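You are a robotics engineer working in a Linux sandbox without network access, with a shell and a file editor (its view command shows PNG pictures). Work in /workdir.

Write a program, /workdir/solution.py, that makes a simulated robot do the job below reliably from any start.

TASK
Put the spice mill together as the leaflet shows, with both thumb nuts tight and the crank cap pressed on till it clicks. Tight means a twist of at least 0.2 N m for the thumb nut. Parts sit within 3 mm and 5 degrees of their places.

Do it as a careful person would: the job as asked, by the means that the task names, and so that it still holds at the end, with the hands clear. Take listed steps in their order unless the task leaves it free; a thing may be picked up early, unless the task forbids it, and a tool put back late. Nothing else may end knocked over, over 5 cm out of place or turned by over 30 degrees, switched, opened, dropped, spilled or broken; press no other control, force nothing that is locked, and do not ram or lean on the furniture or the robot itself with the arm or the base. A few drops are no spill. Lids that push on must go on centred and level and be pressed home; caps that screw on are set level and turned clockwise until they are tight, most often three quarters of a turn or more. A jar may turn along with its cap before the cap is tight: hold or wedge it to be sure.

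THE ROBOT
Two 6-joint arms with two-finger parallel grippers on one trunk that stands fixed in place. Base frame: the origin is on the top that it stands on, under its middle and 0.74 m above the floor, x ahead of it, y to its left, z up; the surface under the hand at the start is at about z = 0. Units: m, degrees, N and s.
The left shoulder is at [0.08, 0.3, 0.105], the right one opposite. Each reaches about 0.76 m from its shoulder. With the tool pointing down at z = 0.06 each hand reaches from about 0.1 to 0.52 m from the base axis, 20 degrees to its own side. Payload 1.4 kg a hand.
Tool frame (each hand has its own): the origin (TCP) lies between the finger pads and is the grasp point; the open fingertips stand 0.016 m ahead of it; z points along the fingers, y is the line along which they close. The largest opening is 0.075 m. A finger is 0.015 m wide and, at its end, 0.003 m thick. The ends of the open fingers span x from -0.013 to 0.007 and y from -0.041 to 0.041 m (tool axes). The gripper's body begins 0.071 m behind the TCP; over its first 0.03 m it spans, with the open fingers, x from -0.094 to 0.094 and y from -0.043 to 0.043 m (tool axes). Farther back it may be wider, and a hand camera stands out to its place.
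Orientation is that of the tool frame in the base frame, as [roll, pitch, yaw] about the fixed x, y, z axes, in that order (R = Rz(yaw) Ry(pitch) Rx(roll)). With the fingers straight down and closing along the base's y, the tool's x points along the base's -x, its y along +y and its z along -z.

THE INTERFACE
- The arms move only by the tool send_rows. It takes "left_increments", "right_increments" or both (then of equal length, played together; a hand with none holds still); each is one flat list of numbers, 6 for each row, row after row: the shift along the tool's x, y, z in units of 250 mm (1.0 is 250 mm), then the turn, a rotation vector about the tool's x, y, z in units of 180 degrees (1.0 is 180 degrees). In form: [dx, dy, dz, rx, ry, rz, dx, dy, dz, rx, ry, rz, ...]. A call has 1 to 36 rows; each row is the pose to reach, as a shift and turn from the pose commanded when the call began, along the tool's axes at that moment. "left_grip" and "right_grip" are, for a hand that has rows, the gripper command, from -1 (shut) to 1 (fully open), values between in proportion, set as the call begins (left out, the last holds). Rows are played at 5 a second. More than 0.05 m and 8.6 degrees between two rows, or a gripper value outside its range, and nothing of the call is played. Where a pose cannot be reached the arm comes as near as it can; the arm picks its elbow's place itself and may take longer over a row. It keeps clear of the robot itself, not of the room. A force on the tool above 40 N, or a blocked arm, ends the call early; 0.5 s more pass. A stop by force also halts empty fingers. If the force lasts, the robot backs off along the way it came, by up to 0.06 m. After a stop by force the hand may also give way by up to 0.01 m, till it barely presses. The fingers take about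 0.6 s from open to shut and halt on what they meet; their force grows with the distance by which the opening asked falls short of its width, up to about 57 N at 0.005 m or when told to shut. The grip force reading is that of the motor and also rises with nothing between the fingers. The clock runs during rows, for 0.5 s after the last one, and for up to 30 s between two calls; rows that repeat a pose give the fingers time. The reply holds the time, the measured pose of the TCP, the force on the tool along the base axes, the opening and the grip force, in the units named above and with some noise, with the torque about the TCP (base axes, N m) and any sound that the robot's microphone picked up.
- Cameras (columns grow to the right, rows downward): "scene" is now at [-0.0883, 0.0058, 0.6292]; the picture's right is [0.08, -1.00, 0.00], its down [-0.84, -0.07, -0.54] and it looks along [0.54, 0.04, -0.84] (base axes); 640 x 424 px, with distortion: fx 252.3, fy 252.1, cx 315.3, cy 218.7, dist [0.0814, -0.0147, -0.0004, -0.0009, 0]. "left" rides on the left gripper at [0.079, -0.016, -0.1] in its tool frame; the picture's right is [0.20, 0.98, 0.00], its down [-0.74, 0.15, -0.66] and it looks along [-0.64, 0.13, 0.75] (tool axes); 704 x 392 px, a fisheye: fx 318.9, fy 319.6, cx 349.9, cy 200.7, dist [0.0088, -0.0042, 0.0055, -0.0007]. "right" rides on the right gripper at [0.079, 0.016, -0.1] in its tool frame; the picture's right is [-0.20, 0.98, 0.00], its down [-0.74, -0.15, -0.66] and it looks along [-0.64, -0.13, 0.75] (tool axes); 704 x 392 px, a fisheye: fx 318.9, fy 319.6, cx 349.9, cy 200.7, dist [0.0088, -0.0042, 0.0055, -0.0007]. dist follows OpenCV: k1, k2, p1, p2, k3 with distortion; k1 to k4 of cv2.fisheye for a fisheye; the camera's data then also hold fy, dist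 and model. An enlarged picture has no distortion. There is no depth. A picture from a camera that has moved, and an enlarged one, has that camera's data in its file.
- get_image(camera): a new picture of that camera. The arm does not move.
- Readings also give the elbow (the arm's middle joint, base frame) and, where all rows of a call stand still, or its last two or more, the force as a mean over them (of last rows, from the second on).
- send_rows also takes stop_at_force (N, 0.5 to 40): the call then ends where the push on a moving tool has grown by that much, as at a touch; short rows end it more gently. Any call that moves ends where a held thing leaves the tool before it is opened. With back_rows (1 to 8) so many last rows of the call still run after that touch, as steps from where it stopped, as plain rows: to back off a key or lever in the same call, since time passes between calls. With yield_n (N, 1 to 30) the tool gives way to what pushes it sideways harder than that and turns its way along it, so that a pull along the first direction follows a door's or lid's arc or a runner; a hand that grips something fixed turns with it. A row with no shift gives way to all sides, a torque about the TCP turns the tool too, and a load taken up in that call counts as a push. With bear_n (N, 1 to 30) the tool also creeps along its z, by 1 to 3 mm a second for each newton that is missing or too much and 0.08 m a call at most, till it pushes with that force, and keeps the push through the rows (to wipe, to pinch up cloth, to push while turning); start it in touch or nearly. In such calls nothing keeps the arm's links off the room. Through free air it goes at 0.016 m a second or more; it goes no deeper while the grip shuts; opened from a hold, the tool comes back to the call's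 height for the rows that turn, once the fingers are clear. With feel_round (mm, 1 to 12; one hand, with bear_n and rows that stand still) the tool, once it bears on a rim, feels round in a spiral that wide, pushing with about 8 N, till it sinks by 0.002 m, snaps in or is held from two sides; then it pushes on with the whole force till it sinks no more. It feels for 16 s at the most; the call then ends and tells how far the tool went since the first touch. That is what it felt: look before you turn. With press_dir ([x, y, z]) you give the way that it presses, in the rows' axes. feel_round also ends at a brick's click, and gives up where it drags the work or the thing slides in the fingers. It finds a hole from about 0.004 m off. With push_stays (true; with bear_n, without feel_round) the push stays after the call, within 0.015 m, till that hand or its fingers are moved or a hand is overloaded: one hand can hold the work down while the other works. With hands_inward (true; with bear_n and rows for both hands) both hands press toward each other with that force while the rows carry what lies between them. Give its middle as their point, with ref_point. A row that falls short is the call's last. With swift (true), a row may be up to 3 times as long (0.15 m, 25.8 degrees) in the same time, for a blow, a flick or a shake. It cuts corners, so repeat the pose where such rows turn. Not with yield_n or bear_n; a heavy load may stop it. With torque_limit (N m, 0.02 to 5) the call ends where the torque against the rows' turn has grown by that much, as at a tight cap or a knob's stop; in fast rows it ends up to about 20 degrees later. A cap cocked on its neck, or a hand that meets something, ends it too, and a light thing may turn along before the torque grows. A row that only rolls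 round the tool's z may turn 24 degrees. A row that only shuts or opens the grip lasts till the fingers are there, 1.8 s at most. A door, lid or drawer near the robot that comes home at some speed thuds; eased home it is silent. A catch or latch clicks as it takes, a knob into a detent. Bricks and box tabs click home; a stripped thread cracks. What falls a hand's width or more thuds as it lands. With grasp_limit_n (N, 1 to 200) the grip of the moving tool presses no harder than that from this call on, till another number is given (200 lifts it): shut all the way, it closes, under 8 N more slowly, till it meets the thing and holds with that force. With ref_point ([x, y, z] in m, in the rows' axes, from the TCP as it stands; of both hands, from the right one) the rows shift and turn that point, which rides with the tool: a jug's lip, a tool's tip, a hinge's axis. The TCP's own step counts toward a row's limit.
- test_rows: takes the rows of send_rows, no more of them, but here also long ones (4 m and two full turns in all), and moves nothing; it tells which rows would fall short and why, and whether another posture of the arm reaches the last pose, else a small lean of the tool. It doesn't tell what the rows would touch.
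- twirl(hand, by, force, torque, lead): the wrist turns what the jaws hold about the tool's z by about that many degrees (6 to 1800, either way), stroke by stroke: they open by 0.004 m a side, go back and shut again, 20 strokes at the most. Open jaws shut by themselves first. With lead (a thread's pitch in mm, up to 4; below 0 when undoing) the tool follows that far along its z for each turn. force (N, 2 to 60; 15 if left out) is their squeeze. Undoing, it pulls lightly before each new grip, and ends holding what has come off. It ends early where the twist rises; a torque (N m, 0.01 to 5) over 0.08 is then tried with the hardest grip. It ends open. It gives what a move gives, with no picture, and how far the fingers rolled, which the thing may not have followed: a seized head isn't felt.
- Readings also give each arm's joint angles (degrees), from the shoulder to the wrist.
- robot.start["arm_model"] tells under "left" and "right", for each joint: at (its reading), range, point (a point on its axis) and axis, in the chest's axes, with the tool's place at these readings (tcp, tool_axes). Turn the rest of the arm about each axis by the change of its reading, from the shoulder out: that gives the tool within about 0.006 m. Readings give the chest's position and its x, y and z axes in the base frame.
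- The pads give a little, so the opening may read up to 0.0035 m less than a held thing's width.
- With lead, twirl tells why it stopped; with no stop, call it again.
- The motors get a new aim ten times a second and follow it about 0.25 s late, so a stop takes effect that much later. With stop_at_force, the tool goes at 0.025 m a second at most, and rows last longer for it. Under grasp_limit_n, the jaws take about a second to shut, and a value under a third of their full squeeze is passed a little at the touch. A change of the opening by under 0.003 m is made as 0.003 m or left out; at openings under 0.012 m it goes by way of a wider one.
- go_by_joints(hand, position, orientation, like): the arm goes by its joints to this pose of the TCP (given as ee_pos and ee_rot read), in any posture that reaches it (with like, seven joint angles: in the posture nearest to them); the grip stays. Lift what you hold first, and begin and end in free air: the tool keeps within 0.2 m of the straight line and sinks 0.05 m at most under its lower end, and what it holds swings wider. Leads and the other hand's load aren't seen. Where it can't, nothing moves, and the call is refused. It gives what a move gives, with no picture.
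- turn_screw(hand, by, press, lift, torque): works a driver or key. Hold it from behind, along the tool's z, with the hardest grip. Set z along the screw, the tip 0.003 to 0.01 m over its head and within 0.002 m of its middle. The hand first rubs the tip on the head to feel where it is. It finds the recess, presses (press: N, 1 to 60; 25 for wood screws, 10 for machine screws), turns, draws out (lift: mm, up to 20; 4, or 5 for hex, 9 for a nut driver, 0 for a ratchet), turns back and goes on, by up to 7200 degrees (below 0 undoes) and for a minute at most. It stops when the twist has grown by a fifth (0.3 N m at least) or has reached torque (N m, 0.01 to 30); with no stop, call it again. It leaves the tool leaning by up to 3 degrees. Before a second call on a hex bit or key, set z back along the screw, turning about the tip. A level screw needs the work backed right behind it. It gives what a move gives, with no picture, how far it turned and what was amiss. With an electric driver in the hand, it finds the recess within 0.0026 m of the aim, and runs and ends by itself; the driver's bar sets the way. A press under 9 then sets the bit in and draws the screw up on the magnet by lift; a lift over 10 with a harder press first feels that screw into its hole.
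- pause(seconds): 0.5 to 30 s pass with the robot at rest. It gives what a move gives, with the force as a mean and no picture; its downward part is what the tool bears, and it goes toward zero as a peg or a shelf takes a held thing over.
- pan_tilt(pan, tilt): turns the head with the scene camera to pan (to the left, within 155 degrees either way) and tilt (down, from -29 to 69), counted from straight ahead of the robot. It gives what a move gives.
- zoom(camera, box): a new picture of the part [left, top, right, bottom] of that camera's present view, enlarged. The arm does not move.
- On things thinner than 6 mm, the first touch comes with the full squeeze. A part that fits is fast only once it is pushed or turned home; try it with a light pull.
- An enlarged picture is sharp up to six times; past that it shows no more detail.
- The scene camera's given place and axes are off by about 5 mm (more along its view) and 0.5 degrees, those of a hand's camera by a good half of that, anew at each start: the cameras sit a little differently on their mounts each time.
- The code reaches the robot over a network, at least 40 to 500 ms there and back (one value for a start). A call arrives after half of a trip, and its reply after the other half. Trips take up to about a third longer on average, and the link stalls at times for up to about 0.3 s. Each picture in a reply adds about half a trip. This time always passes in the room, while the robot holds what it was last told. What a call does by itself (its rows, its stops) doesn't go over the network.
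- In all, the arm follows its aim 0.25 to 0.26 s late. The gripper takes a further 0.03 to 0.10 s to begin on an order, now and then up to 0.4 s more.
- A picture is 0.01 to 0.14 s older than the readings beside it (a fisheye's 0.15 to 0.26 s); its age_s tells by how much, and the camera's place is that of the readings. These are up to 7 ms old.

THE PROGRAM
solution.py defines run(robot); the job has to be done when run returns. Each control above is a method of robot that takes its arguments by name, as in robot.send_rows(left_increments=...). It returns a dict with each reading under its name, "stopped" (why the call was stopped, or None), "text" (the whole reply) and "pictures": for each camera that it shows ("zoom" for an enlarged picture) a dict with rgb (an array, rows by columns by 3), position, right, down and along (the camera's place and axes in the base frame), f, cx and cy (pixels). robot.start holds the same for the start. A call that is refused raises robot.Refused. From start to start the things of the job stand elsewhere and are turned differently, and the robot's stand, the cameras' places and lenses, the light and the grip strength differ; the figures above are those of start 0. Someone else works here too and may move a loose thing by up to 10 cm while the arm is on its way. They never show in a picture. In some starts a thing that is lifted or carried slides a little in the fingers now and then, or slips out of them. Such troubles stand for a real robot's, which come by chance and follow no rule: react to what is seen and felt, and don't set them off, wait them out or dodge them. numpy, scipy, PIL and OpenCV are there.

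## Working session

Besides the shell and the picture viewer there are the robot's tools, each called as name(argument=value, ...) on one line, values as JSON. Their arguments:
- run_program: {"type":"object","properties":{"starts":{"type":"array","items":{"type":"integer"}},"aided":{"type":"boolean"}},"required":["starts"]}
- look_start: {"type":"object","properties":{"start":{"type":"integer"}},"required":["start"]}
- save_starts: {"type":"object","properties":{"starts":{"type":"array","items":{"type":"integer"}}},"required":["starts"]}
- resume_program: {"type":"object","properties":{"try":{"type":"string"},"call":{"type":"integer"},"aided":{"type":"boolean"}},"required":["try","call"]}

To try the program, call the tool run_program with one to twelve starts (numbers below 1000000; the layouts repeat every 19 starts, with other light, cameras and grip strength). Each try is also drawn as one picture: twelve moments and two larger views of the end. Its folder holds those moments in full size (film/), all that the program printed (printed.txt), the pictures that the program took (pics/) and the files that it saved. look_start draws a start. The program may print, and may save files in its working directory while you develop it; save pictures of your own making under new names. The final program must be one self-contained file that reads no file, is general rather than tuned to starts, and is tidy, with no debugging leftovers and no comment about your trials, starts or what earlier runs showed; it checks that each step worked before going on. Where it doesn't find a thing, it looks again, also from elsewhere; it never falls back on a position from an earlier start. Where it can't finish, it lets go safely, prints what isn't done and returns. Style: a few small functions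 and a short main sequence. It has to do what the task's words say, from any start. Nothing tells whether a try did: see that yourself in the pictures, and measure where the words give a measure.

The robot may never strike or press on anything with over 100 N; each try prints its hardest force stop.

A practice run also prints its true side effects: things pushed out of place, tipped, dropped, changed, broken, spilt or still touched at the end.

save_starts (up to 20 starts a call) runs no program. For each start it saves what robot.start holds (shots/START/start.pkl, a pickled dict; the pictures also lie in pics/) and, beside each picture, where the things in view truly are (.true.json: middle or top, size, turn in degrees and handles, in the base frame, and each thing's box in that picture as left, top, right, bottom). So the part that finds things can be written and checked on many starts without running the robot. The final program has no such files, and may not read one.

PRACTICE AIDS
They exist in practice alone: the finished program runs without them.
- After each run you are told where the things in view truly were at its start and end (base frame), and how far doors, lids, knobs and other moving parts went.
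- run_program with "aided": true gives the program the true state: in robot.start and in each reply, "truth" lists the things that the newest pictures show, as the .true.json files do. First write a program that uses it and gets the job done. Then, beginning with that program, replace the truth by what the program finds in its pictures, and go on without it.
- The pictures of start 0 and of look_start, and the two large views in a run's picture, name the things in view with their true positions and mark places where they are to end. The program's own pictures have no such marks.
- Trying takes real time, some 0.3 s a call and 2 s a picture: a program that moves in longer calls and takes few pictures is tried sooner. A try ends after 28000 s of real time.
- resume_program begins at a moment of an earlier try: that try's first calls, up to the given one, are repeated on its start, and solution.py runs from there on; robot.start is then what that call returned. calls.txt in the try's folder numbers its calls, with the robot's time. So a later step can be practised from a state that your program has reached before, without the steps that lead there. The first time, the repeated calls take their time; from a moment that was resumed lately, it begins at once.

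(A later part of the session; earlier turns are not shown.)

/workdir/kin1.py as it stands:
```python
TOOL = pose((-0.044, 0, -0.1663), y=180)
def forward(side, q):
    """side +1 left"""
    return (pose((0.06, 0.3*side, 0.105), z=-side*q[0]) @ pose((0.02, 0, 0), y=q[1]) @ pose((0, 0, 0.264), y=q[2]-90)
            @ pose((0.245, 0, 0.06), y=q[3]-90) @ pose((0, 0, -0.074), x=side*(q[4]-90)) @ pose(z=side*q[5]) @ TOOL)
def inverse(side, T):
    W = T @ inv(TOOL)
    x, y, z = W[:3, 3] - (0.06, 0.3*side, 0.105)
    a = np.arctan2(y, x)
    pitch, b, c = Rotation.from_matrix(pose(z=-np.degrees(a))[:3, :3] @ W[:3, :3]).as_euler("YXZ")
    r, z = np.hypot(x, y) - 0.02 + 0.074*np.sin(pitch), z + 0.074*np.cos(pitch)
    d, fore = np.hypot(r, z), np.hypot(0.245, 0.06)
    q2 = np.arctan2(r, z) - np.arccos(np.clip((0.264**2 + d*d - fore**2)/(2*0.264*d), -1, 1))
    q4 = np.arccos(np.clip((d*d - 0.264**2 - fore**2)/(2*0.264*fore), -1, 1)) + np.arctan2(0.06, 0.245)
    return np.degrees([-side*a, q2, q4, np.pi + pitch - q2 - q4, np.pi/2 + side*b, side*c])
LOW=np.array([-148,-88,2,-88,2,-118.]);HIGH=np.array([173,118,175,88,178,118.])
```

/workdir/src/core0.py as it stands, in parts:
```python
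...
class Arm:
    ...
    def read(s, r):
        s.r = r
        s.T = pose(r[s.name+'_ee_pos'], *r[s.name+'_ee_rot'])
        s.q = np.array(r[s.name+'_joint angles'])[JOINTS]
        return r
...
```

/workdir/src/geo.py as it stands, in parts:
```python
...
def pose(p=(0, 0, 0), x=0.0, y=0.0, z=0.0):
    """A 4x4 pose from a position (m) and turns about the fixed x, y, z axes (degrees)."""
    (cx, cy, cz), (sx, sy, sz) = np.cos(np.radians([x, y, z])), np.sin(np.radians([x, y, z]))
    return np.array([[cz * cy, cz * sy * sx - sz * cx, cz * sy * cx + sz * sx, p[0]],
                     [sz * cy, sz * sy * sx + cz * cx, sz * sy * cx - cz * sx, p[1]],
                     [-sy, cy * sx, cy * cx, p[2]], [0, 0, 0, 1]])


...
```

```bash
cd /workdir && cat src/geo.py src/shape.py src/view.py src/consts_v.py
```

```text
import cv2
import numpy as np
from scipy.spatial import ConvexHull
from scipy.spatial.transform import Rotation

MM = 0.001
inv, norm = np.linalg.inv, np.linalg.norm


# ---------------------------------------------------------------- poses

def pose(p=(0, 0, 0), x=0.0, y=0.0, z=0.0):
    """A 4x4 pose from a position (m) and turns about the fixed x, y, z axes (degrees)."""
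    (cx, cy, cz), (sx, sy, sz) = np.cos(np.radians([x, y, z])), np.sin(np.radians([x, y, z]))
    return np.array([[cz * cy, cz * sy * sx - sz * cx, cz * sy * cx + sz * sx, p[0]],
                     [sz * cy, sz * sy * sx + cz * cx, sz * sy * cx - cz * sx, p[1]],
                     [-sy, cy * sx, cy * cx, p[2]], [0, 0, 0, 1]])


def twist(v):
    """A pose from a shift and a rotation vector."""
    T = pose(v[:3])
    T[:3, :3] = cv2.Rodrigues(np.array(v[3:], float))[0]
    return T


def untwist(T):
    return np.r_[T[:3, 3], Rotation.from_matrix(T[:3, :3]).as_rotvec()]


def apply(T, points):
    return np.asarray(points) @ T[:3, :3].T + T[:3, 3]


def heading(T):
    return np.degrees(np.arctan2(T[1, 0], T[0, 0]))


def lean(T):
    return np.degrees(np.arccos(np.clip(T[2, 2], -1, 1)))


def unit(v):
    return v / np.maximum(norm(v, axis=-1, keepdims=True), 1e-12)


# ---------------------------------------------------------------- shapes (sizes in mm)

def box(xs, ys, zs):
    return np.array([(x, y, z) for x in xs for y in ys for z in zs]) * MM


def lathe(*profile, at=(0, 0), sides=40):
    """Corners of a body of revolution (or a prism with few sides) from (radius, height) pairs."""
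    a = np.arange(sides) * 2 * np.pi / sides
    return np.vstack([np.c_[at[0] + r * np.cos(a), at[1] + r * np.sin(a), z + 0 * a] for r, z in profile]) * MM


def span(planes, points, rays, grow):
    """Where along the rays they enter and leave a convex body, grown by a margin."""
    slope = rays @ planes[:, :3].T
    t = (grow - planes[:, 3] - points @ planes[:, :3].T) / np.where(abs(slope) < 1e-12, 1e-12, slope)
    return np.where(slope < 0, t, -np.inf).max(1), np.where(slope < 0, np.inf, t).min(1)


class Shape:
    """Convex bodies with convex holes, and sample points along all their edges."""

    def __init__(self, bodies, holes=(), pitch=1.5 * MM):
        self.corners = np.vstack(bodies)
        self.bodies, self.holes, edges = [], [], []
        for k, corners in enumerate([*bodies, *holes]):
            hull, solid = ConvexHull(corners), k < len(bodies)
            (self.bodies if solid else self.holes).append(np.unique(hull.equations.round(7), axis=0))
            for face, slot in zip(*np.nonzero(hull.neighbors > np.arange(hull.nsimplex)[:, None])):
                n1, n2 = hull.equations[[face, hull.neighbors[face, slot]], :3]
                a, b = corners[np.delete(hull.simplices[face], slot)]
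                sharp, count = n1 @ n2 < 0.6, max(1, round(norm(b - a) / pitch))
                if sharp or (solid and n1 @ n2 < 0.99999):
                    edges += [np.r_[a + (b - a) * (i + 0.5) / count, unit(b - a), n1, n2, sharp] for i in range(count)]
        self.edges = np.array(edges)

    def hides(self, points, eye):
        """Which of the points (in the shape's frame) the shape hides from the eye."""
        rays, start, hidden = eye - points, np.zeros(len(points)), np.zeros(len(points), bool)
        for planes in self.holes:
            enter, leave = span(planes, points, rays, 0.2 * MM)
            start = np.where((enter < 0) & (leave > start), leave, start)
        for planes in self.bodies:
            enter, leave = span(planes, points, rays, -0.1 * MM)
            hidden |= np.maximum(enter, start) < np.minimum(leave, 1)
        return hidden

    def outline(self, T, eye, others=()):
        """Points and directions (in the shape's frame) of the edges that the eye sees."""
        e, own_eye = self.edges, apply(inv(T), eye)
        rays = own_eye - e[:, :3]
        e = e[(e[:, 12] > 0) | ((rays * e[:, 6:9]).sum(1) * (rays * e[:, 9:12]).sum(1) < 0)]
        e = e[~self.hides(e[:, :3], own_eye)]
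        for shape, S in others:
            e = e[~shape.hides(apply(inv(S) @ T, e[:, :3]), apply(inv(S), eye))]
        return e[:, :3], e[:, 3:6]


# ---------------------------------------------------------------- seeing

class View:
    """A picture with its camera; finds the edges of shapes in it."""

    def __init__(self, picture, correction=np.eye(4)):
        self.data, self.rgb = picture, picture["rgb"]
        self.T = pose(picture["position"])
        axes = np.array([picture["right"], picture["down"], picture["along"]]).T
        self.T[:3, :3] = Rotation.from_matrix(axes).as_matrix()
        self.T = correction @ self.T
        self.eye, self.f = self.T[:3, 3], picture["f"]
        self.size = np.array(self.rgb.shape[1::-1])
        tone = np.log(cv2.GaussianBlur(self.rgb.astype(np.float32), (0, 0), 1.0) + 20)
        tone += 0.7 * (tone - tone.mean(2, keepdims=True))
        self.slopes = [cv2.Sobel(tone, -1, dx, 1 - dx, scale=1 / 8) for dx in (1, 0)]
        self.faint = max(FAINT, 3 * np.median(norm(self.slopes[0][::4, ::4], axis=2)))

    def pixels(self, points):
        c, k = apply(inv(self.T), points), self.data.get("dist")
        flat = c[..., :2] / np.maximum(c[..., 2:], 1e-4)
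        r = norm(flat, axis=-1, keepdims=True) + 1e-9
        if self.data.get("model") == "fisheye":
            flat *= np.arctan(r) / r * np.polyval([*k[3::-1], 1], np.arctan(r) ** 2)
        elif k is not None:
            flat *= np.polyval([k[4], k[1], k[0], 1], np.minimum(r, 2) ** 2)
        return flat * [self.f, self.data.get("fy", self.f)] + [self.data["cx"] - HALF, self.data["cy"] - HALF]

    def inside(self, uv, border=3):
        return ((uv > border) & (uv < self.size - border)).all(-1)

    def edges(self, shape, T, others=(), most=500):
        """The shape's edge points that show in the picture, their pixels and their normals there."""
        points, along = shape.outline(T, self.eye, others)
        uv = self.pixels(apply(T, points))
        normal = unit(self.pixels(apply(T, points + along * 1e-4)) - uv)[:, ::-1] * (1, -1)
        keep = np.flatnonzero(self.inside(uv))
        keep = keep[np.linspace(0, len(keep), min(most, len(keep)), endpoint=False).astype(int)]
        return points[keep], uv[keep], normal[keep]

    def contrast(self, uv, normal):
        """How steeply the colour changes across edges with these normals at these pixels."""
        gx, gy = (cv2.remap(g, uv.astype(np.float32), None, cv2.INTER_LINEAR) for g in self.slopes)
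        nx, ny = normal[:, 0, None, None], normal[:, 1, None, None]
        return np.maximum(norm(gx * nx + gy * ny, axis=2) - 0.7 * norm(gy * nx - gx * ny, axis=2), 0)

    def match(self, uv, normal, blur):
        """For each edge point, the offset to the likeliest picture edge near it and the trust in that."""
        offsets = np.arange(-int(3 * blur + 2), int(3 * blur + 3))
        line = uv[:, None] + offsets[:, None] * normal[:, None]
        g = sum(self.contrast(line + s * normal[:, None, ::-1] * (1, -1), normal) for s in (-1.5, 0, 1.5)) / 3
        before, g, after = g[:, :-2], g[:, 1:-1], g[:, 2:]
        place = offsets[1:-1] + np.clip(0.5 * (before - after) / (before + after - 2 * g - 1e-9), -0.5, 0.5)
        trust = ((g > before) & (g >= after)) * g ** 2 / (g ** 2 + self.faint ** 2) * np.exp(-0.5 * (place / blur) ** 2)
        rows, best = np.arange(len(uv)), (trust * np.sqrt(g)).argmax(1)
        return place[rows, best], trust[rows, best]

    def search(self, shape, poses, reach, others=(), level=False):
        """The best of the poses after sliding each by up to reach (m) across the picture, with its score."""
        middle = apply(poses[0], shape.corners.mean(0))
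        reach *= self.f / norm(middle - self.eye)
        step = max(1, int(np.ceil(reach / 24)), int(self.f / norm(middle - self.eye) * 0.6 * MM))
        n, maps = int(reach / step) + 1, []
        for a in np.arange(8) * np.pi / 8:
            across, along = (norm(self.slopes[0] * np.cos(b) + self.slopes[1] * np.sin(b), axis=2) for b in (a, a + np.pi / 2))
            g = cv2.dilate(np.maximum(across - 0.7 * along, 0), np.ones((step | 1, step | 1)))[::step, ::step]
            maps.append(np.pad(cv2.GaussianBlur(g / (g + 2 * self.faint), (0, 0), 0.8), n + 1))
        windows = np.lib.stride_tricks.sliding_window_view(np.array(maps), (2 * n + 1, 2 * n + 1), (1, 2))
        score, best, shift = -1, poses[0], np.zeros(2)
        for T in poses:
            _, uv, normal = self.edges(shape, T, others, most=200)
            bins = np.round(np.arctan2(normal[:, 1], normal[:, 0]) * 8 / np.pi).astype(int) % 8
            u, v = np.round(uv / step).astype(int).T + 1
            scores = windows[bins, v, u].sum(0) / max(len(uv), 20)
            if scores.max() > score:
                score, best = scores.max(), T
                shift = (np.array(np.unravel_index(scores.argmax(), scores.shape))[::-1] - n) * step
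        middle = apply(best, shape.corners.mean(0))
        ways = np.eye(3)[:2] if level else np.linalg.svd([middle - self.eye])[2][1:]
        for _ in range(2):
            here = self.pixels(middle)
            move = np.linalg.solve((self.pixels(middle + MM * ways) - here).T / MM, shift) @ ways
            middle, best, shift = middle + move, pose(move) @ best, shift + here - self.pixels(middle + move)
        return best, score

    def fit(self, shape, T, spread, others=(), slack=2 * MM, prior=None):
        """The pose that lays the shape's edges on the picture's, and the share of them that agree.

        spread gives the doubt in the prior pose along (mm) and about (degrees) its own axes."""
        prior = T if prior is None else prior
        stiffness = 1 / (np.array(spread) * np.repeat([MM, np.pi / 180], 3) + 1e-7)
        first = max(2.0, slack * self.f / norm(apply(T, shape.corners.mean(0)) - self.eye))
        for blur in np.r_[np.geomspace(first, 1.5, 7), 1.5, 1.5]:
            points, uv, normal = self.edges(shape, T, others)
            if len(points) < 12:
                return T, 0.0
            offset, trust = self.match(uv, normal, blur)
            rates = np.array([((self.pixels(apply(T @ twist(d * 1e-5), points)) - uv) * normal).sum(1) for d in np.eye(6)]).T / 1e-5
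            step, drift = np.zeros(6), untwist(inv(prior) @ T)
            for _ in range(4):
                weight = np.sqrt(trust / (1 + (2 * (offset - rates @ step) / blur) ** 2) * min(1, 60 / len(uv))) / (0.5 * blur)
                step = np.linalg.lstsq(np.vstack([rates * weight[:, None], np.diag(stiffness)]),
                                       np.r_[offset * weight, -drift * stiffness], rcond=None)[0]
            T = T @ twist(step)
        return T, trust.mean()

HALF = 0.0
FAINT = 0.012
```

```bash
cd /workdir && cat models0.py dims.json tools.py mont.py plot.py
```

```text
import sys; sys.path.insert(0,'/workdir/src')
for f in ('geo','consts_v','shape','view'): exec(open(f'/workdir/src/{f}.py').read())
def hexa(af,z0,z1): return lathe((af/np.sqrt(3),z0),(af/np.sqrt(3),z1),sides=6)
def cyl(r,z0,z1,at=(0,0)): return lathe((r,z0),(r,z1),at=at)
D={};B={}
D['mill']=dict(w=67.5,h=72,pw=75,ph=10,s=51,sr=3,st=88,af=45.5,fl=60,hr=4.5,lw=35,l0=53,l1=66,sw=28,sh=44,bw=12,bl=97,bh=2.5)
def mill(w,h,pw,ph,s,sr,st,af,fl,hr,lw,l0,l1,sw,sh,bw,bl,bh):
    return Shape([box((-w,w),(-w,w),(ph,h)),box((-pw,pw),(-pw,pw),(0,ph)),cyl(sr,h,st,(s,-s)),cyl(sr,h,st,(-s,s)),box((-bw,bw),(-bl,bl),(0,bh))],
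      [hexa(af,fl,h),cyl(hr,fl-.01,fl),box((-w,-w+.01),(-lw,lw),(l0,l1)),box((-w,20),(-sw,sw),(ph,sh))],pitch=2.5*MM)
D['drawer']=dict(l=88,w=27,h=32,t=4,f=3,pt=5,pw=32.5,ph=39,kz=20,k0=6,k1=9,k2=16,kl=21)
def drawer(l,w,h,t,f,pt,pw,ph,kz,k0,k1,k2,kl):
    return Shape([box((0,l),(-w,w),(0,h)),box((-pt,0),(-pw,pw),(0,ph)),apply(pose((-pt*MM,0,kz*MM),y=-90),lathe((k0,0),(k1,k2),(k1-2,kl)))],[box((t,l-t),(t-w,w-t),(f,h))],pitch=2*MM)
D['ring']=dict(af=44,h=26,r=17.5,r0=13)
def ring(af,h,r,r0): return Shape([hexa(af,0,h)],[cyl(r,h-.01,h)])
D['spindle']=dict(cr=12.5,ct=32,ctr=6.5,sr=5.5,sh=90,af=8,hh=101,tr=3.3,th=110)
def spindle(cr,ct,ctr,sr,sh,af,hh,tr,th): return Shape([lathe((cr,8),(ctr,ct)),cyl(sr,ct,sh),hexa(af,sh,hh),cyl(tr,hh,th)])
D['hopper']=dict(s=72,er=12,mr=35,ft=3,hr=3.5,c0=29,c1=35,ch=48,wall=1.6,ur=10,u0=40,u1=63,br=6,bw=3.5,bz=48)
def hopper(s,er,mr,ft,hr,c0,c1,ch,wall,ur,u0,u1,br,bw,bz):
    return Shape([np.vstack([cyl(er,0,ft,(s,0)),cyl(er,0,ft,(-s,0)),cyl(mr,0,ft)]),lathe((c0,ft),(c1,ch)),cyl(ur,ch-.5,u1)],
       [cyl(hr,0,ft,(s,0)),cyl(hr,0,ft,(-s,0)),cyl(br,u1-.01,u1),cyl(c1-wall,ch-.01,ch)],pitch=2*MM)
D['crank']=dict(hr=9.5,hh=12,af=8.4,aw=6,a0=0,a1=5,al=75,kx=70,k0=7,k1=10.5,kz1=13,kz2=25,k3=6,kh=33)
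def crank(hr,hh,af,aw,a0,a1,al,kx,k0,k1,kz1,kz2,k3,kh):
    return Shape([cyl(hr,0,hh),box((0,al),(-aw,aw),(a0,a1)),lathe((k0,a1),(k1,kz1),(k1,kz2),(k3,kh),at=(kx,0))],[hexa(af,hh-.01,hh)])
D['nut']=dict(r=12.7,h=18,hr=3.2,z0=5)
def nut(r,h,hr,z0): return Shape([cyl(r,z0,h),cyl(7,0,z0)],[cyl(hr,h-.01,h)],pitch=MM)
D['cap']=dict(r=9,h1=13,r2=6,h=18)
def cap(r,h1,r2,h): return Shape([lathe((r,0),(r,h1),(r2,h))],pitch=MM)
import json,os
if os.path.exists('/workdir/dims.json'):
    for k,v in json.load(open('/workdir/dims.json')).items(): D[k].update({a:b for a,b in v.items() if a in D[k]})
def build(n,d=None): return globals()[n](**(d or D[n]))
NAME={'mill drawer':'drawer','ring burr':'ring','burr spindle':'spindle','brass hopper':'hopper','mill crank':'crank','thumb nut':'nut','crank cap':'cap'}
def truepose(t):
    n=NAME[t['name']]; c=t['centre']; T=pose((c[0],c[1],t['foot_top_z'][0]),z=t['yaw'])
    if n=='drawer': return T@pose(z=90)@pose((-0.031,0,0))
    if n=='ring': return T@pose(z=90)
    if n=='crank': return T@pose((-0.0355,0,0))
    return T
def draw(v,shape,T,others=(),im=None,s=1,col=(0,255,0)):
    if im is None: im=cv2.resize(v.rgb[...,::-1],None,fx=s,fy=s,interpolation=cv2.INTER_CUBIC).copy()
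    p,uv,n=v.edges(shape,T,others,most=3000)
    if len(uv):
      o,t=v.match(uv,n,1.5)
      for u,tt in zip(uv,t): cv2.circle(im,tuple(int(x) for x in ((u+.5)*s-.5)*16),int(16*1.0),col if tt>.3 else (0,0,255),-1,cv2.LINE_AA,4)
    return im
{"mill": {"w": 67.709, "h": 74.913, "pw": 75.54, "ph": 11.384, "s": 50.927, "sr": 2.765, "st": 88.815, "af": 44.857, "fl": 62.298, "hr": 5.185, "lw": 35.164, "l0": 54.679, "l1": 69.488, "sw": 29.472, "sh": 48.032, "bw": 12.252, "bl": 97.523, "bh": 3.36}, "drawer": {"l": 88.537, "w": 27.285, "h": 31.999, "t": 3.305, "f": 2.334, "pt": 5.99, "pw": 31.981, "ph": 39.524, "kz": 19.832, "k0": 5.176, "k1": 8.919, "k2": 13.923, "kl": 18.123}, "ring": {"af": 44.077, "h": 25.276, "r": 17.692, "r0": 13.0}, "spindle": {"cr": 12.141, "ct": 32.671, "ctr": 6.9, "sr": 5.985, "sh": 90.346, "af": 8.018, "hh": 100.616, "tr": 3.286, "th": 108.474}, "hopper": {"s": 72.177, "er": 14.528, "mr": 35.455, "ft": 2.475, "hr": 3.782, "c0": 29.878, "c1": 33.862, "ch": 47.869, "wall": -0.038, "ur": 10.65, "u0": 40.0, "u1": 62.726, "br": 6.311, "bw": 3.5, "bz": 48.0}, "crank": {"hr": 9.913, "hh": 10.708, "af": 8.094, "aw": 5.924, "a0": 0.643, "a1": 4.005, "al": 74.526, "kx": 70.031, "k0": 5.782, "k1": 10.411, "kz1": 13.305, "kz2": 27.093, "k3": 7.318, "kh": 31.206}, "nut": {"r": 12.317, "h": 16.469, "hr": 3.13, "z0": 3.108}, "cap": {"r": 8.548, "h1": 13.496, "r2": 6.14, "h": 17.989}}import sys,json,pickle,glob,os
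sys.path.insert(0,'/workdir/src')
import numpy as np,cv2
from mont import mont
def loadpic(f):
    p=json.load(open(f[:-4]+'.json')); p={k:(np.array(v) if isinstance(v,list) else v) for k,v in p.items()}
    p['rgb']=cv2.imread(f)[...,::-1].copy(); return p
def back(p,u,z):
    d=np.array(p['along'])+(u[0]-p['cx'])/p['f']*np.array(p['right'])+(u[1]-p['cy'])/p['f']*np.array(p['down'])
    return p['position']+d*(z-p['position'][2])/d[2]
def slog(i):
    return pickle.load(open(glob.glob(f'/workdir/runs/00[78]_start{i}/log.pkl')[0],'rb'))
import sys,cv2,numpy as np
def mont(files,out,cols=2,w=None):
    ims=[cv2.imread(f) if isinstance(f,str) else f for f in files]
    if w: ims=[cv2.resize(i,(w,int(i.shape[0]*w/i.shape[1])),interpolation=cv2.INTER_AREA) for i in ims]
    H=max(i.shape[0] for i in ims);W=max(i.shape[1] for i in ims)
    rows=(len(ims)+cols-1)//cols
    M=np.zeros((H*rows,W*cols,3),np.uint8)
    for k,i in enumerate(ims):
        M[k//cols*H:k//cols*H+i.shape[0],k%cols*W:k%cols*W+i.shape[1]]=i
        if isinstance(files[k],str): cv2.putText(M,files[k].split('/')[-1][:-4],(k%cols*W+3,k//cols*H+14),0,0.45,(0,255,255),1)
    cv2.imwrite(out,M)
if __name__=='__main__':
    mont(sys.argv[4:],sys.argv[1],int(sys.argv[2]),int(sys.argv[3]) or None)
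import cv2,numpy as np
def plot(series,w=700,h=200,title='',lines=True,xl=None,yl=None):
    im=np.full((h,w,3),255,np.uint8); cols=[(200,0,0),(0,0,220),(0,150,0),(0,150,200),(150,0,150),(0,0,0)]
    X=np.concatenate([np.asarray(s[0],float) for s in series]);Y=np.concatenate([np.asarray(s[1],float) for s in series])
    x0,x1=xl or (X.min(),X.max());y0,y1=yl or (Y.min(),Y.max())
    f=lambda x,y:(int(10+(x-x0)/(x1-x0+1e-9)*(w-20)),int(h-10-(y-y0)/(y1-y0+1e-9)*(h-20)))
    cv2.line(im,f(x0,0),f(x1,0),(200,200,200));cv2.line(im,f(0,y0),f(0,y1),(200,200,200))
    for s,c in zip(series,cols):
        P=[f(x,y) for x,y in zip(*s)]
        for p in P: cv2.circle(im,p,2,c,-1)
        if lines: cv2.polylines(im,[np.array(P)],False,c,1,cv2.LINE_AA)
    cv2.putText(im,f'{title} x[{x0:.2f},{x1:.2f}] y[{y0:.2f},{y1:.2f}]',(5,12),0,0.4,(0,0,0)); return im
```

```bash
cd /workdir && cat exp/calib.py exp/close.py exp/fric.py calib_an.py; ls runs/009_start3 runs/009_start3/pics | head -80; ls start0 start0/pics
```

```text
def zoom_at(robot,a,pic,p,w):
    u=project(pic,p); u=np.clip(u,[w,w],[704-w,392-w])
    return robot.zoom(camera=a.name,box=[int(u[0]-w),int(u[1]-w),int(u[0]+w),int(u[1]+w)])
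def run(robot):
    L,R=arms=[Arm(robot,n) for n in ('left','right')]
    log=[]; fr=[]; rng=np.random.default_rng(1)
    for a in arms:
        a.cmd=a.T
        a.joints([a.q[0],0,88,75,90,0]); a.jump(forward(a.side,[5,-5,88,75,90,0]))
    def rec(tag,a,r): log.append((tag,a.name,a.r,r))
    for a in arms:
        a.joints([5,-25,75,60,90,0])
        for g in (0,1):
            a.rows([a.cmd]*6,**{a.name+'_grip':g})
            pic=robot.start['pictures'][a.name]
            T0=pose(robot.start[a.name+'_ee_pos'],*robot.start[a.name+'_ee_rot'])
            rec('fingerzoom',a,zoom_at(robot,a,pic,T0[:3,3],130 if g==1 else 80))
    robot.pan_tilt(pan=0,tilt=58); rec('scene',L,robot.get_image(camera='scene'))
    c=np.array([0.3255,-0.02,0])
    for a in arms:
        az=np.degrees(np.arctan2(c[1]-0.3*a.side,c[0]-0.06))
        a.joints(inverse(a.side,tool_down([c[0],c[1],0.22],az,25)))
        k=0
        while k<14:
            yaw=az+rng.uniform(-90,90); tilt=rng.uniform(-5,30)
            T=tool_down([c[0],c[1],rng.uniform(.145,.2)],yaw,tilt)@pose((rng.uniform(-.02,.07),rng.uniform(-.07,.07),0),x=rng.uniform(-20,20))
            q=inverse(a.side,T)
            if (q<LOW+5).any() or (q>HIGH-5).any() or T[2,3]<0.145: continue
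            k+=1
            a.joints(q,hold=2); a.r['cmd']=q
            rec('mill',a,robot.get_image(camera=a.name))
        q=inverse(a.side,tool_down([c[0],c[1],0.18],az,20)); a.joints(q)
        d=np.zeros(6)
        for k in range(70):
            d=np.clip(d+rng.normal(0,1,6)*rng.choice([0.25,0.6,1.2]),-4,4)
            a.joints(q+d); fr.append((a.name,q+d,a.q,inverse(a.side,a.T)))
        a.joints([5,-25,75,60,90,0])
    pickle.dump((log,fr),open('log.pkl','wb'))
def zoom_at(robot,a,pic,p,w):
    u=project(pic,p); u=np.clip(u,[w,w],[704-w,392-w])
    return robot.zoom(camera=a.name,box=[int(u[0]-w),int(u[1]-w),int(u[0]+w),int(u[1]+w)])
def run(robot):
    L,R=arms=[Arm(robot,n) for n in ('left','right')]
    log=[]
    truth=robot.start['truth']
    for a in arms:
        a.cmd=a.T
        a.joints([a.q[0],0,88,75,90,0]); a.jump(forward(a.side,[5,-5,88,75,90,0]))
    def rec(tag,a,r): log.append((tag,a.name,a.r,r))
    for a in arms:
        a.joints([5,-25,75,60,90,0])
        for g in (1,0,-1):
            a.rows([a.cmd]*6,**{a.name+'_grip':g})
            r=robot.get_image(camera=a.name); rec('fingers',a,r); pic=r['pictures'][a.name]
            rec('fingerzoom',a,zoom_at(robot,a,pic,a.T[:3,3],130 if g==1 else 70))
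        a.rows([a.cmd]*3,**{a.name+'_grip':1})
    robot.pan_tilt(pan=0,tilt=58); rec('scene',L,robot.get_image(camera='scene'))
    for t in truth:
        if t['name'] in ('wooden key','spindle block','leaflet'): continue
        c=np.array(t['centre']); a=L if c[1]>0 else R
        az=np.degrees(np.arctan2(c[1]-0.3*a.side,c[0]-0.06))
        a.joints(inverse(a.side,tool_down([c[0],c[1],0.2],az,25)))
        for yaw,tilt in ((0,25),(50,5),(-50,5)):
            top=t['foot_top_z'][1]
            T=tool_down([c[0],c[1],top+0.045],az+yaw,tilt if top<0.1 else 25)
            q=inverse(a.side,T)
            if (q<LOW).any() or (q>HIGH).any(): continue
            a.joints(q,hold=2)
            r=robot.get_image(camera=a.name); rec(t['name'],a,r); pic=r['pictures'][a.name]
            rec(t['name'],a,zoom_at(robot,a,pic,c,int(min(190,45+max(t['size'])*900))))
        a.joints(inverse(a.side,tool_down([c[0],c[1],0.2],az,25)))
        a.joints([5,-25,75,60,90,0])
    # the hands look at each other
    L.joints(inverse(1,tool_down([0.28,0.09,0.26],-45,50)))
    for yaw in (-70,0,45,100):
        R.joints(inverse(-1,tool_down([0.3,-0.12,0.16],yaw,0)),hold=2)
        r=robot.get_image(camera='left'); rec('other',R,r)
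        rec('other',R,zoom_at(robot,L,r['pictures']['left'],R.T[:3,3]+[0,0,0.06],150))
    pickle.dump(log,open('log.pkl','wb'))
def run(robot):
    L,R=arms=[Arm(robot,n) for n in ('left','right')]
    out={}; rng=np.random.default_rng(1)
    W=np.array([.65,1.9,1.2,1.8,1.0,1.1])
    a=L
    a.cmd=a.T
    a.joints([a.q[0],0,88,75,90,0]); a.jump(forward(a.side,[5,-5,88,75,90,0]))
    c=np.array([0.3255,-0.02,0])
    az=np.degrees(np.arctan2(c[1]-0.3*a.side,c[0]-0.06))
    q=inverse(a.side,tool_down([c[0],c[1],0.16],az,20)); a.joints(q)
    def go(tag,*qs):
        a.rows([forward(1,x) for x in qs],swift=tag.startswith('dith') or tag=='pulse'); out.setdefault(tag,[]).append((qs[-1]-q,inverse(1,a.T)-q,a.r['time']))
    def dither(t,amp=2.0,n=8,rep=1): return [t+np.array([1,1,-1,-1,1,1])*W*amp*(1-k/n)*(-1)**k for k in range(n+1) for _ in range(rep)]
    go('dith0',*dither(q)); m=a.q.copy()
    for s in (0.6,0,-0.6,0):
        for k in range(6): go('creep',*[m+W*s]*5)
    sg=np.array([1,1,-1,-1,1,1])
    for k in list(range(0,25))+list(range(25,-25,-1)): go('ramp',q+sg*W*k*0.1)
    for amp,n,rep in ((2,8,1),(3,12,1),(1.6,8,2),(2,12,2)):
        for k in range(10):
            t=q+rng.normal(0,1,6); go(f'dither{amp},{n},{rep}',*dither(t,amp,n,rep))
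    for s in (1,-1):
      for amp in (0.8,1.0,1.2,1.4,1.6,1.8,2.0,2.4,2.8):
        for k in range(2):
            m=inverse(1,a.T); go('pulse',m+sg*W*amp*s,m); out['pulse'][-1]+=(amp*s,(inverse(1,a.T)-m)*sg)
    pickle.dump(out,open('log.pkl','wb'))
from tools import *
from models0 import *
exec(open('kin1.py').read())
np.set_printoptions(precision=2,suppress=True,linewidth=160)
sh=build('mill'); M=pose((0.3255,-0.02,0)); data=[]; ims=[]
for st in (3,4,13):
    log,fr=pickle.load(open(f'runs/010_start{st}/log.pkl','rb'))
    for tag,h,rd,r in log:
        if tag!='mill': continue
        v=View(r['pictures'][h]); Tr=pose(rd[h+'_ee_pos'],*rd[h+'_ee_rot'])
        cands=[pose(Tr[:3,3]+[0,0,dz])@pose(x=a,y=b,z=c)@pose(-Tr[:3,3])@M for a in (-4,0,4) for b in (-4,0,4) for c in (-3,0,3) for dz in (-.006,.006)]
        T,s=v.search(sh,cands,0.02); T,q=v.fit(sh,T,[10,10,10,5,5,5],slack=4*MM);T,q=v.fit(sh,T,[10,10,10,5,5,5],slack=2*MM)
        Tt=M@inv(T)@Tr; e=untwist(inv(Tr)@Tt)
        qq=np.array(rd[h+'_joint angles'])[[0,1,3,4,5,6]]; sd=1 if h=='left' else -1
        data.append((st,h,qq,rd['cmd'],Tr,Tt,q,T,v.data))
        if st!=4: print(st,h[0],f'{s:.2f} {q:.2f}',qq.round(),(Tt[:3,3]-Tr[:3,3])*1000,np.degrees(Tr[:3,:3]@e[3:]),'dq',inverse(sd,Tt)-inverse(sd,Tr))
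        if len(ims)<6: ims.append(draw(v,sh,T))
mont(ims,'tmp/a.png',2); pickle.dump(data,open('tmp/calib.pkl','wb'))
runs/009_start3:
calls.txt
film
film.png
log.pkl
pics
printed.txt
solution.py

runs/009_start3/pics:
000_left.json
000_left.png
000_right.json
000_right.png
000_scene.json
000_scene.png
008_left.json
008_left.png
009_zoom.json
009_zoom.png
012_left.json
012_left.png
013_zoom.json
013_zoom.png
016_left.json
016_left.png
017_zoom.json
017_zoom.png
022_right.json
022_right.png
023_zoom.json
023_zoom.png
026_right.json
026_right.png
027_zoom.json
027_zoom.png
029_right.json
029_right.png
030_zoom.json
030_zoom.png
034_scene.json
034_scene.png
037_left.json
037_left.png
038_zoom.json
038_zoom.png
041_left.json
041_left.png
042_zoom.json
042_zoom.png
045_left.json
045_left.png
046_zoom.json
046_zoom.png
052_left.json
052_left.png
053_zoom.json
053_zoom.png
056_left.json
056_left.png
057_zoom.json
057_zoom.png
060_left.json
060_left.png
061_zoom.json
061_zoom.png
067_left.json
067_left.png
068_zoom.json
068_zoom.png
071_left.json
071_left.png
072_zoom.json
072_zoom.png
074_left.json
074_left.png
076_zoom.json
076_zoom.png
082_right.json
082_right.png
start0:
pics

start0/pics:
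000_left.json
000_left.png
000_right.json
000_right.png
000_scene.json
000_scene.png
```

View /workdir/start0/pics/000_scene.png

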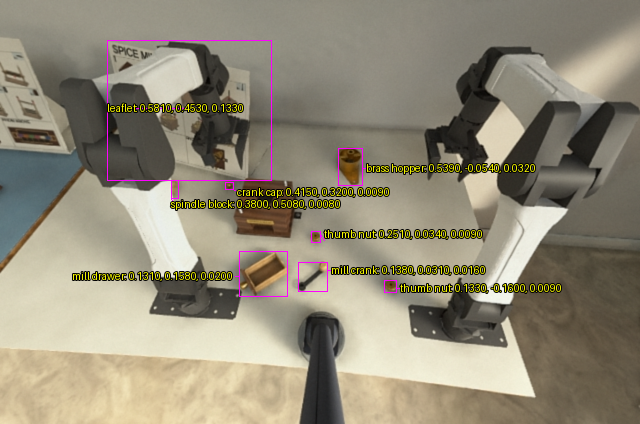

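```bash
cd /workdir && rm -f tmp/a.png && python3 mont.py tmp/a.png 3 600 runs/009_start3/pics/{008_left,012_left,016_left,009_zoom,013_zoom,017_zoom}.png; cat runs/009_start3/pics/009_zoom.json; cat runs/009_start3/pics/008_left.json
```

```text
{"position": [0.2011, 0.2704, 0.3749], "right": [0.0125, 0.9798, -0.1997], "down": [-0.3132, 0.1935, 0.9298], "along": [0.9496, 0.051, 0.3093], "f": 759.4, "cx": 351.7, "cy": 387.1, "age_s": 0.177}{"position": [0.2014, 0.2709, 0.3749], "right": [0.0103, 0.9798, -0.1996], "down": [-0.3134, 0.1926, 0.9299], "along": [0.9496, 0.053, 0.3091], "f": 318.9, "cx": 349.9, "cy": 200.7, "fy": 319.6, "dist": [0.0088, -0.0042, 0.0055, -0.0007], "model": "fisheye", "age_s": 0.206}
```

View /workdir/tmp/a.png

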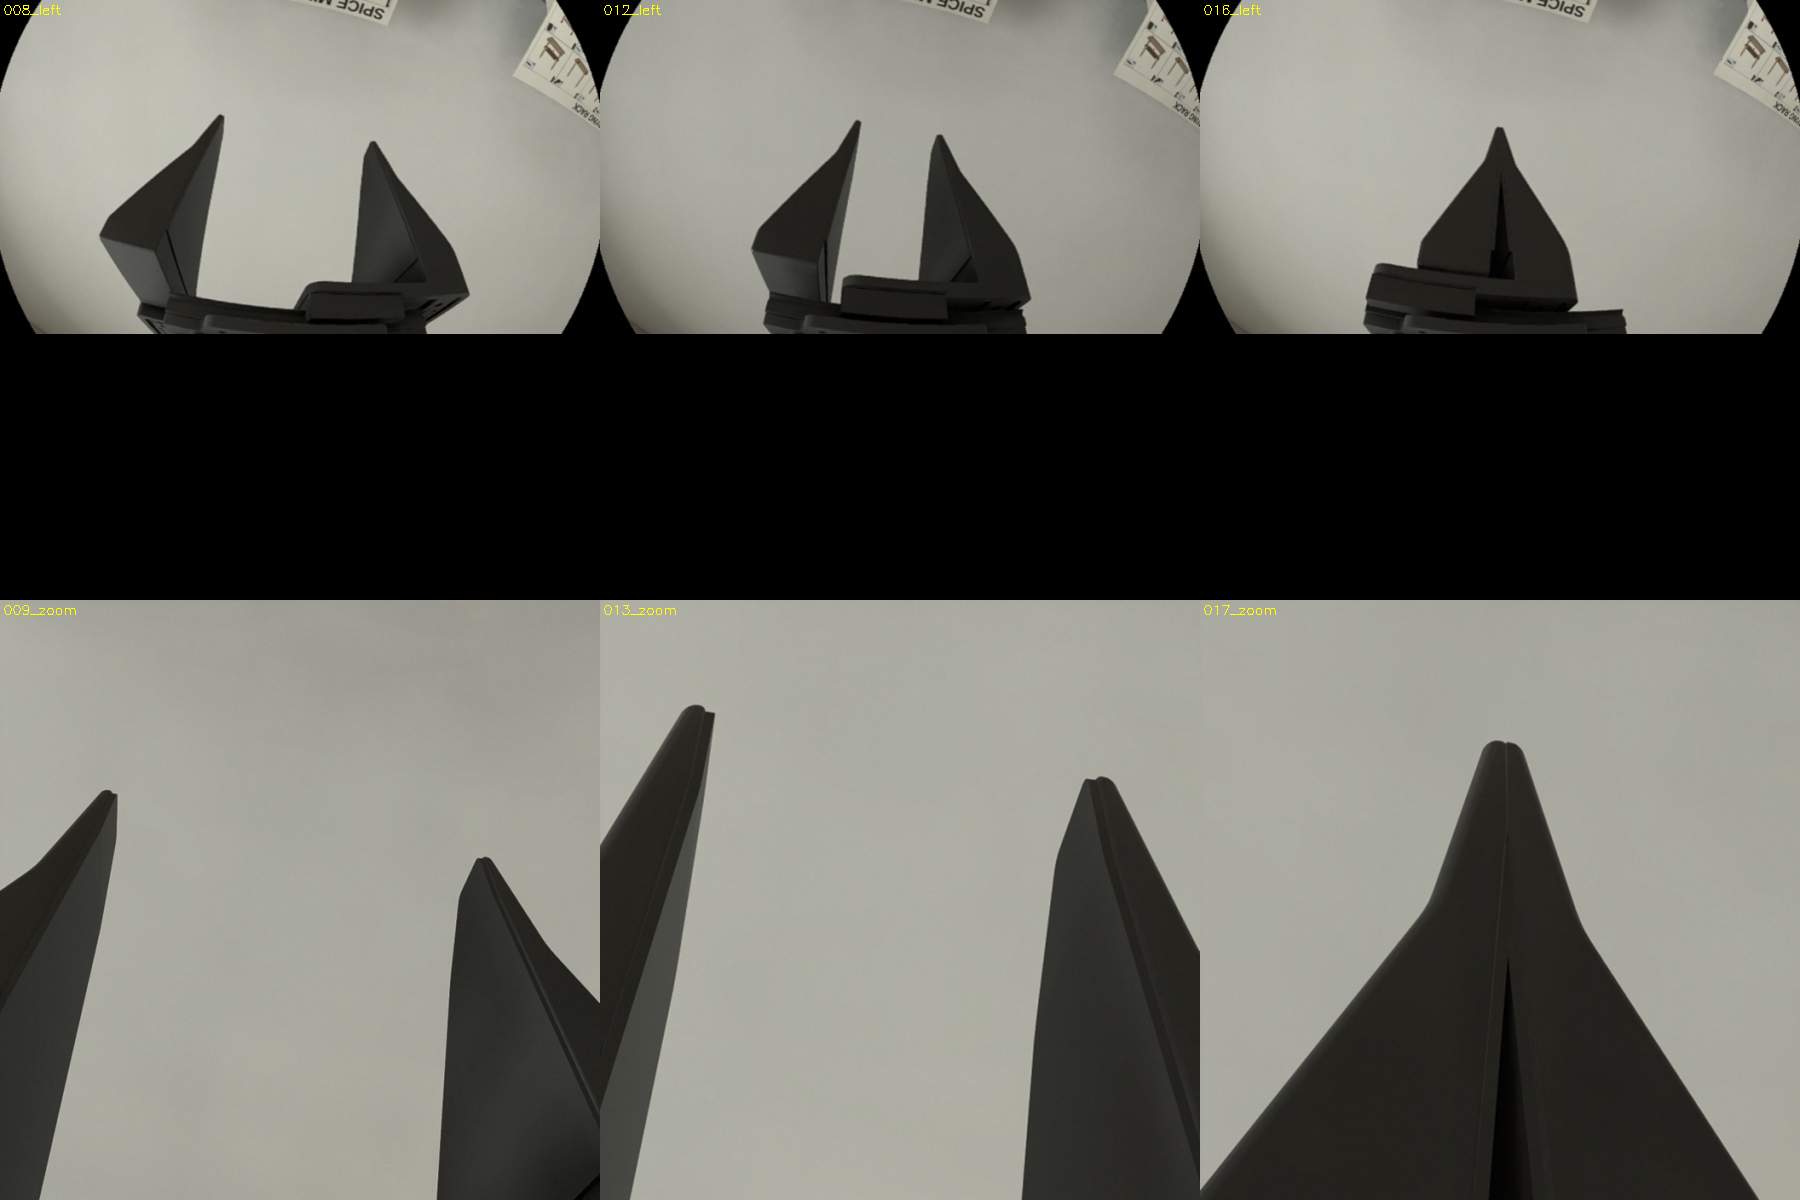

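```bash
cd /workdir && cat > tmp/kid.py <<'E'
import sys; sys.path.insert(0,'/workdir')
from tools import *
from models0 import *
exec(open('kin1.py').read())
np.set_printoptions(precision=2,suppress=True,linewidth=160)
def jac(side,q):
    T=forward(side,q); J=[]
    for d in np.eye(6):
        U=forward(side,q+d*1e-3); J.append(np.r_[U[:3,3]-T[:3,3],Rotation.from_matrix(U[:3,:3]@T[:3,:3].T).as_rotvec()]/np.radians(1e-3))
    return np.array(J).T
for st in (3,4,13):
  log,fr=pickle.load(open(f'runs/010_start{st}/log.pkl','rb'))
  for hand in ('left','right'):
    X=[];Y=[]
    for tag,h,rd,r in log:
        if tag!='mill' or h!=hand: continue
        sd=1 if h=='left' else -1
        q=inverse(sd,pose(rd[h+'_ee_pos'],*rd[h+'_ee_rot']))
        w=np.r_[rd[h+'_mean force'] if h+'_mean force' in rd else rd[h+'_wrist_force'],rd[h+'_wrist_torque']]
        X.append(rd['cmd']-q);Y.append(jac(sd,q).T@w)
    X=np.array(X);Y=np.array(Y)
    fit=[np.polyfit(np.radians(X[:,j]),Y[:,j],1) for j in range(6)]
    print(st,hand,'K',np.array(fit)[:,0],'b',np.array(fit)[:,1],'res',np.array([np.std(Y[:,j]-np.polyval(fit[j],np.radians(X[:,j]))) for j in range(6)]))
    if st==3 and hand=='left': print(np.c_[X,Y]); print(rd['text'])
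E
python3 tmp/kid.py
```

```text
3 left K [-20.78  34.26 -93.2   20.45   0.86  -6.1 ] b [ 0.1   0.29 -0.23  0.37  0.   -0.08] res [0.29 0.18 0.47 1.4  0.07 0.18]
[[ 0.57 -1.14  0.37 -1.08 -0.68 -0.9  -0.18 -0.54 -1.72 -1.27  0.06 -0.02]
 [-0.29  1.22 -1.35  1.4   1.08  0.98 -0.21  1.28  2.41  1.84  0.06 -0.38]
 [-0.32 -1.78  1.25  1.11 -1.16 -0.98  0.13 -0.54 -1.74 -1.39 -0.05 -0.15]
 [-0.33  1.05 -1.2  -1.16  0.89  1.33  0.36  0.76  1.76  1.32 -0.04 -0.25]
 [ 0.38  1.34 -1.95  1.77  0.72  1.22  0.18  1.34  2.29  1.77  0.07 -0.38]
 [ 0.45 -1.45  0.86 -1.39  1.01 -1.17  0.12 -0.92 -2.15 -1.67 -0.06  0.15]
 [ 0.41 -1.66  1.13 -0.96  1.05  1.15  0.16 -0.57 -1.76 -1.32 -0.02  0.14]
 [-0.31  1.   -0.84 -1.32 -1.05 -1.    0.44  0.81  2.07  1.64 -0.05 -0.03]
 [-0.35  1.15 -1.24  1.29 -0.95 -1.02  0.76  0.97  1.96  1.46 -0.15  0.27]
 [ 0.33 -1.68  0.8   0.54  0.98 -0.93 -0.15 -0.61 -1.8  -1.36  0.08 -0.18]
 [ 0.24  1.13 -1.47 -1.04  0.99  0.91 -0.56  0.81  1.98  1.49  0.05 -0.1 ]
 [-0.48 -1.48  1.04 -1.36 -1.22 -1.41  0.31 -0.64 -1.86 -1.26  0.04 -0.08]
 [-0.31  0.62 -1.26  0.17 -0.98 -1.05 -0.17  0.78  2.    1.38 -0.04  0.31]
 [ 0.31  1.23 -1.43 -0.8  -1.13  0.93  0.11  0.85  1.92  1.58  0.1  -0.2 ]]
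time: 200.5
left_ee_pos: [0.3261, 0.2785, 0.418]
left_ee_rot: [177.6, 68.9, 172.8]
left_wrist_force: [0.6, -0.6, 1.5]
left_mean force: [0.24, -0.2, 1.92]
left_wrist_torque: [0.07, 0.11, 0.0]
left_grip_width: 0.0751
left_grasp_force: 0.1
left_joint angles: [4.9, -25.3, 0.0, 75.9, 60.5, 90.3, -0.8]
left_elbow: [-0.0332, 0.3078, 0.344]
right_ee_pos: [0.2854, 0.0094, 0.145]
right_ee_rot: [172.0, 14.4, -163.8]
right_wrist_force: [3.5, 4.5, 2.0]
right_mean force: [3.78, 3.82, 2.24]
right_wrist_torque: [-0.01, 0.1, 0.07]
right_grip_width: 0.0751
right_grasp_force: 0.0
right_joint angles: [50.9, 17.4, 0.0, 79.6, 66.6, 91.4, 33.5]
right_elbow: [0.1219, -0.2231, 0.3571]
right joints allow a turn about the tool's z of: [80.0, -160.0]
chest position: [0.0, -0.0001, 0.1051]
chest axes: [[1.0, 0.0, 0.0], [0.0, 1.0, 0.0], [0.0, 0.0, 1.0]]
head pan, tilt: [0.0, 58.0]
3 right K [-21.92  22.15 -77.93  26.65  -1.16  -1.16] b [-0.03  0.01 -0.13  0.07 -0.03  0.01] res [0.21 0.31 0.69 0.96 0.07 0.1 ]
4 left K [-24.87  29.75 -82.72  34.25   0.06  -7.04] b [ 0.12  0.29 -0.04  0.48 -0.   -0.08] res [0.22 0.25 0.64 1.24 0.09 0.18]
4 right K [-36.27  20.61 -74.35  22.25  -0.77  -0.25] b [-0.07 -0.   -0.42 -0.05 -0.03  0.01] res [0.17 0.35 0.42 1.04 0.06 0.1 ]
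13 left K [-30.33  27.3  -94.43   1.6   -0.4   -6.68] b [ 0.12  0.26 -0.19  0.3  -0.01 -0.07] res [0.19 0.17 0.59 1.42 0.08 0.18]
13 right K [-32.93  22.25 -81.09  25.04   0.22  -0.87] b [-0.07  0.06 -0.15  0.12 -0.04 -0.01] res [0.12 0.37 0.31 1.05 0.09 0.11]
```

```bash
cd /workdir && cat > tmp/kid.py <<'E'
import sys; sys.path.insert(0,'/workdir')
from tools import *
from models0 import *
exec(open('kin1.py').read())
np.set_printoptions(precision=2,suppress=True,linewidth=160)
def jac(side,q):
    T=forward(side,q); J=[]
    for d in np.eye(6):
        U=forward(side,q+d*1e-3); J.append(np.r_[U[:3,3]-T[:3,3],Rotation.from_matrix(U[:3,:3]@T[:3,:3].T).as_rotvec()]/np.radians(1e-3))
    return np.array(J).T
for st in (3,4,13):
  log,fr=pickle.load(open(f'runs/010_start{st}/log.pkl','rb'))
  for hand in ('left','right'):
    E=[];Js=[];Ws=[]
    for tag,h,rd,r in log:
        if tag!='mill' or h!=hand: continue
        sd=1 if h=='left' else -1
        q=inverse(sd,pose(rd[h+'_ee_pos'],*rd[h+'_ee_rot']))
        Ws.append(np.r_[rd[h+'_mean force'] if h+'_mean force' in rd else rd[h+'_wrist_force'],rd[h+'_wrist_torque']])
        E.append(np.radians(rd['cmd']-q));Js.append(jac(sd,q))
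    Ws=np.array(Ws)
    for name,f in (('pos',lambda J:np.linalg.pinv(J[:3].T)),('full',lambda J:np.linalg.pinv(J.T)[:3]),('3',lambda J:np.c_[np.linalg.pinv(J[:3,:3].T),np.zeros((3,3))])):
        A=np.vstack([np.c_[f(J)*e,f(J)[:,:3]] for J,e in zip(Js,E)]);b=Ws[:,:3].ravel()
        k=np.linalg.lstsq(A,b,rcond=None)[0]; print(st,hand,name,k,'res',np.std(A@k-b).round(2),np.std(b).round(2))
E
python3 tmp/kid.py
```

```text
3 left pos [ -19.43  -10.42 -168.2     0.2    14.41  -23.34    0.07    0.1    -0.46] res 0.96 3.74
3 left full [-19.36 -34.09 -17.92   0.27  -6.36  -2.42  -0.    -0.06  -0.06] res 0.87 3.74
3 left 3 [-23.09  27.75 -86.89  -0.    -0.     0.     0.09   0.24  -0.24] res 1.21 3.74
3 right pos [ -25.01  -11.45 -131.65    6.3     0.52   -2.29   -0.02   -0.02   -0.19] res 1.45 2.9
3 right full [-14.39 -34.08 -16.9   -7.62  -2.59  -4.27   0.03   0.06  -0.01] res 0.84 2.9
3 right 3 [-19.37   0.72 -57.02  -0.     0.     0.    -0.03  -0.01  -0.1 ] res 1.73 2.9
4 left pos [ -27.24   -6.77 -149.18    4.65   12.66   50.21    0.11    0.04    0.01] res 1.31 3.7
4 left full [-23.8  -30.94 -16.01  -1.16  -2.6   -3.15   0.     0.01   0.07] res 1.04 3.7
4 left 3 [-27.58  25.99 -80.47  -0.     0.     0.     0.07   0.29   0.03] res 1.39 3.7
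4 right pos [ -41.89  -12.82 -136.97   -7.03   -3.04   16.09   -0.09    0.08   -0.78] res 0.84 3.11
4 right full [-11.53 -22.55 -21.2    0.72 -12.1   -1.53   0.03   0.11  -0.1 ] res 0.78 3.11
4 right 3 [-35.08  13.37 -64.62  -0.    -0.     0.    -0.06   0.01  -0.36] res 1.26 3.11
13 left pos [ -25.52  -10.58 -172.57  -13.2    -2.25 -331.72   -0.02    0.39   -0.83] res 1.15 3.57
13 left full [-32.43 -34.39 -15.89   1.48  -7.56  -0.18   0.01   0.     0.01] res 0.82 3.57
13 left 3 [-37.57  19.92 -88.13   0.     0.     0.     0.08   0.24  -0.14] res 1.39 3.57
13 right pos [ -44.32  -12.66 -142.73    4.01   -5.94  -22.65   -0.1    -0.01   -0.28] res 0.68 3.21
13 right full [-16.84 -22.72 -24.12  -3.31 -10.36  -3.59   0.02   0.05  -0.02] res 0.61 3.21
13 right 3 [-31.7   17.15 -73.16  -0.    -0.     0.    -0.07   0.05  -0.13] res 1.08 3.21
```

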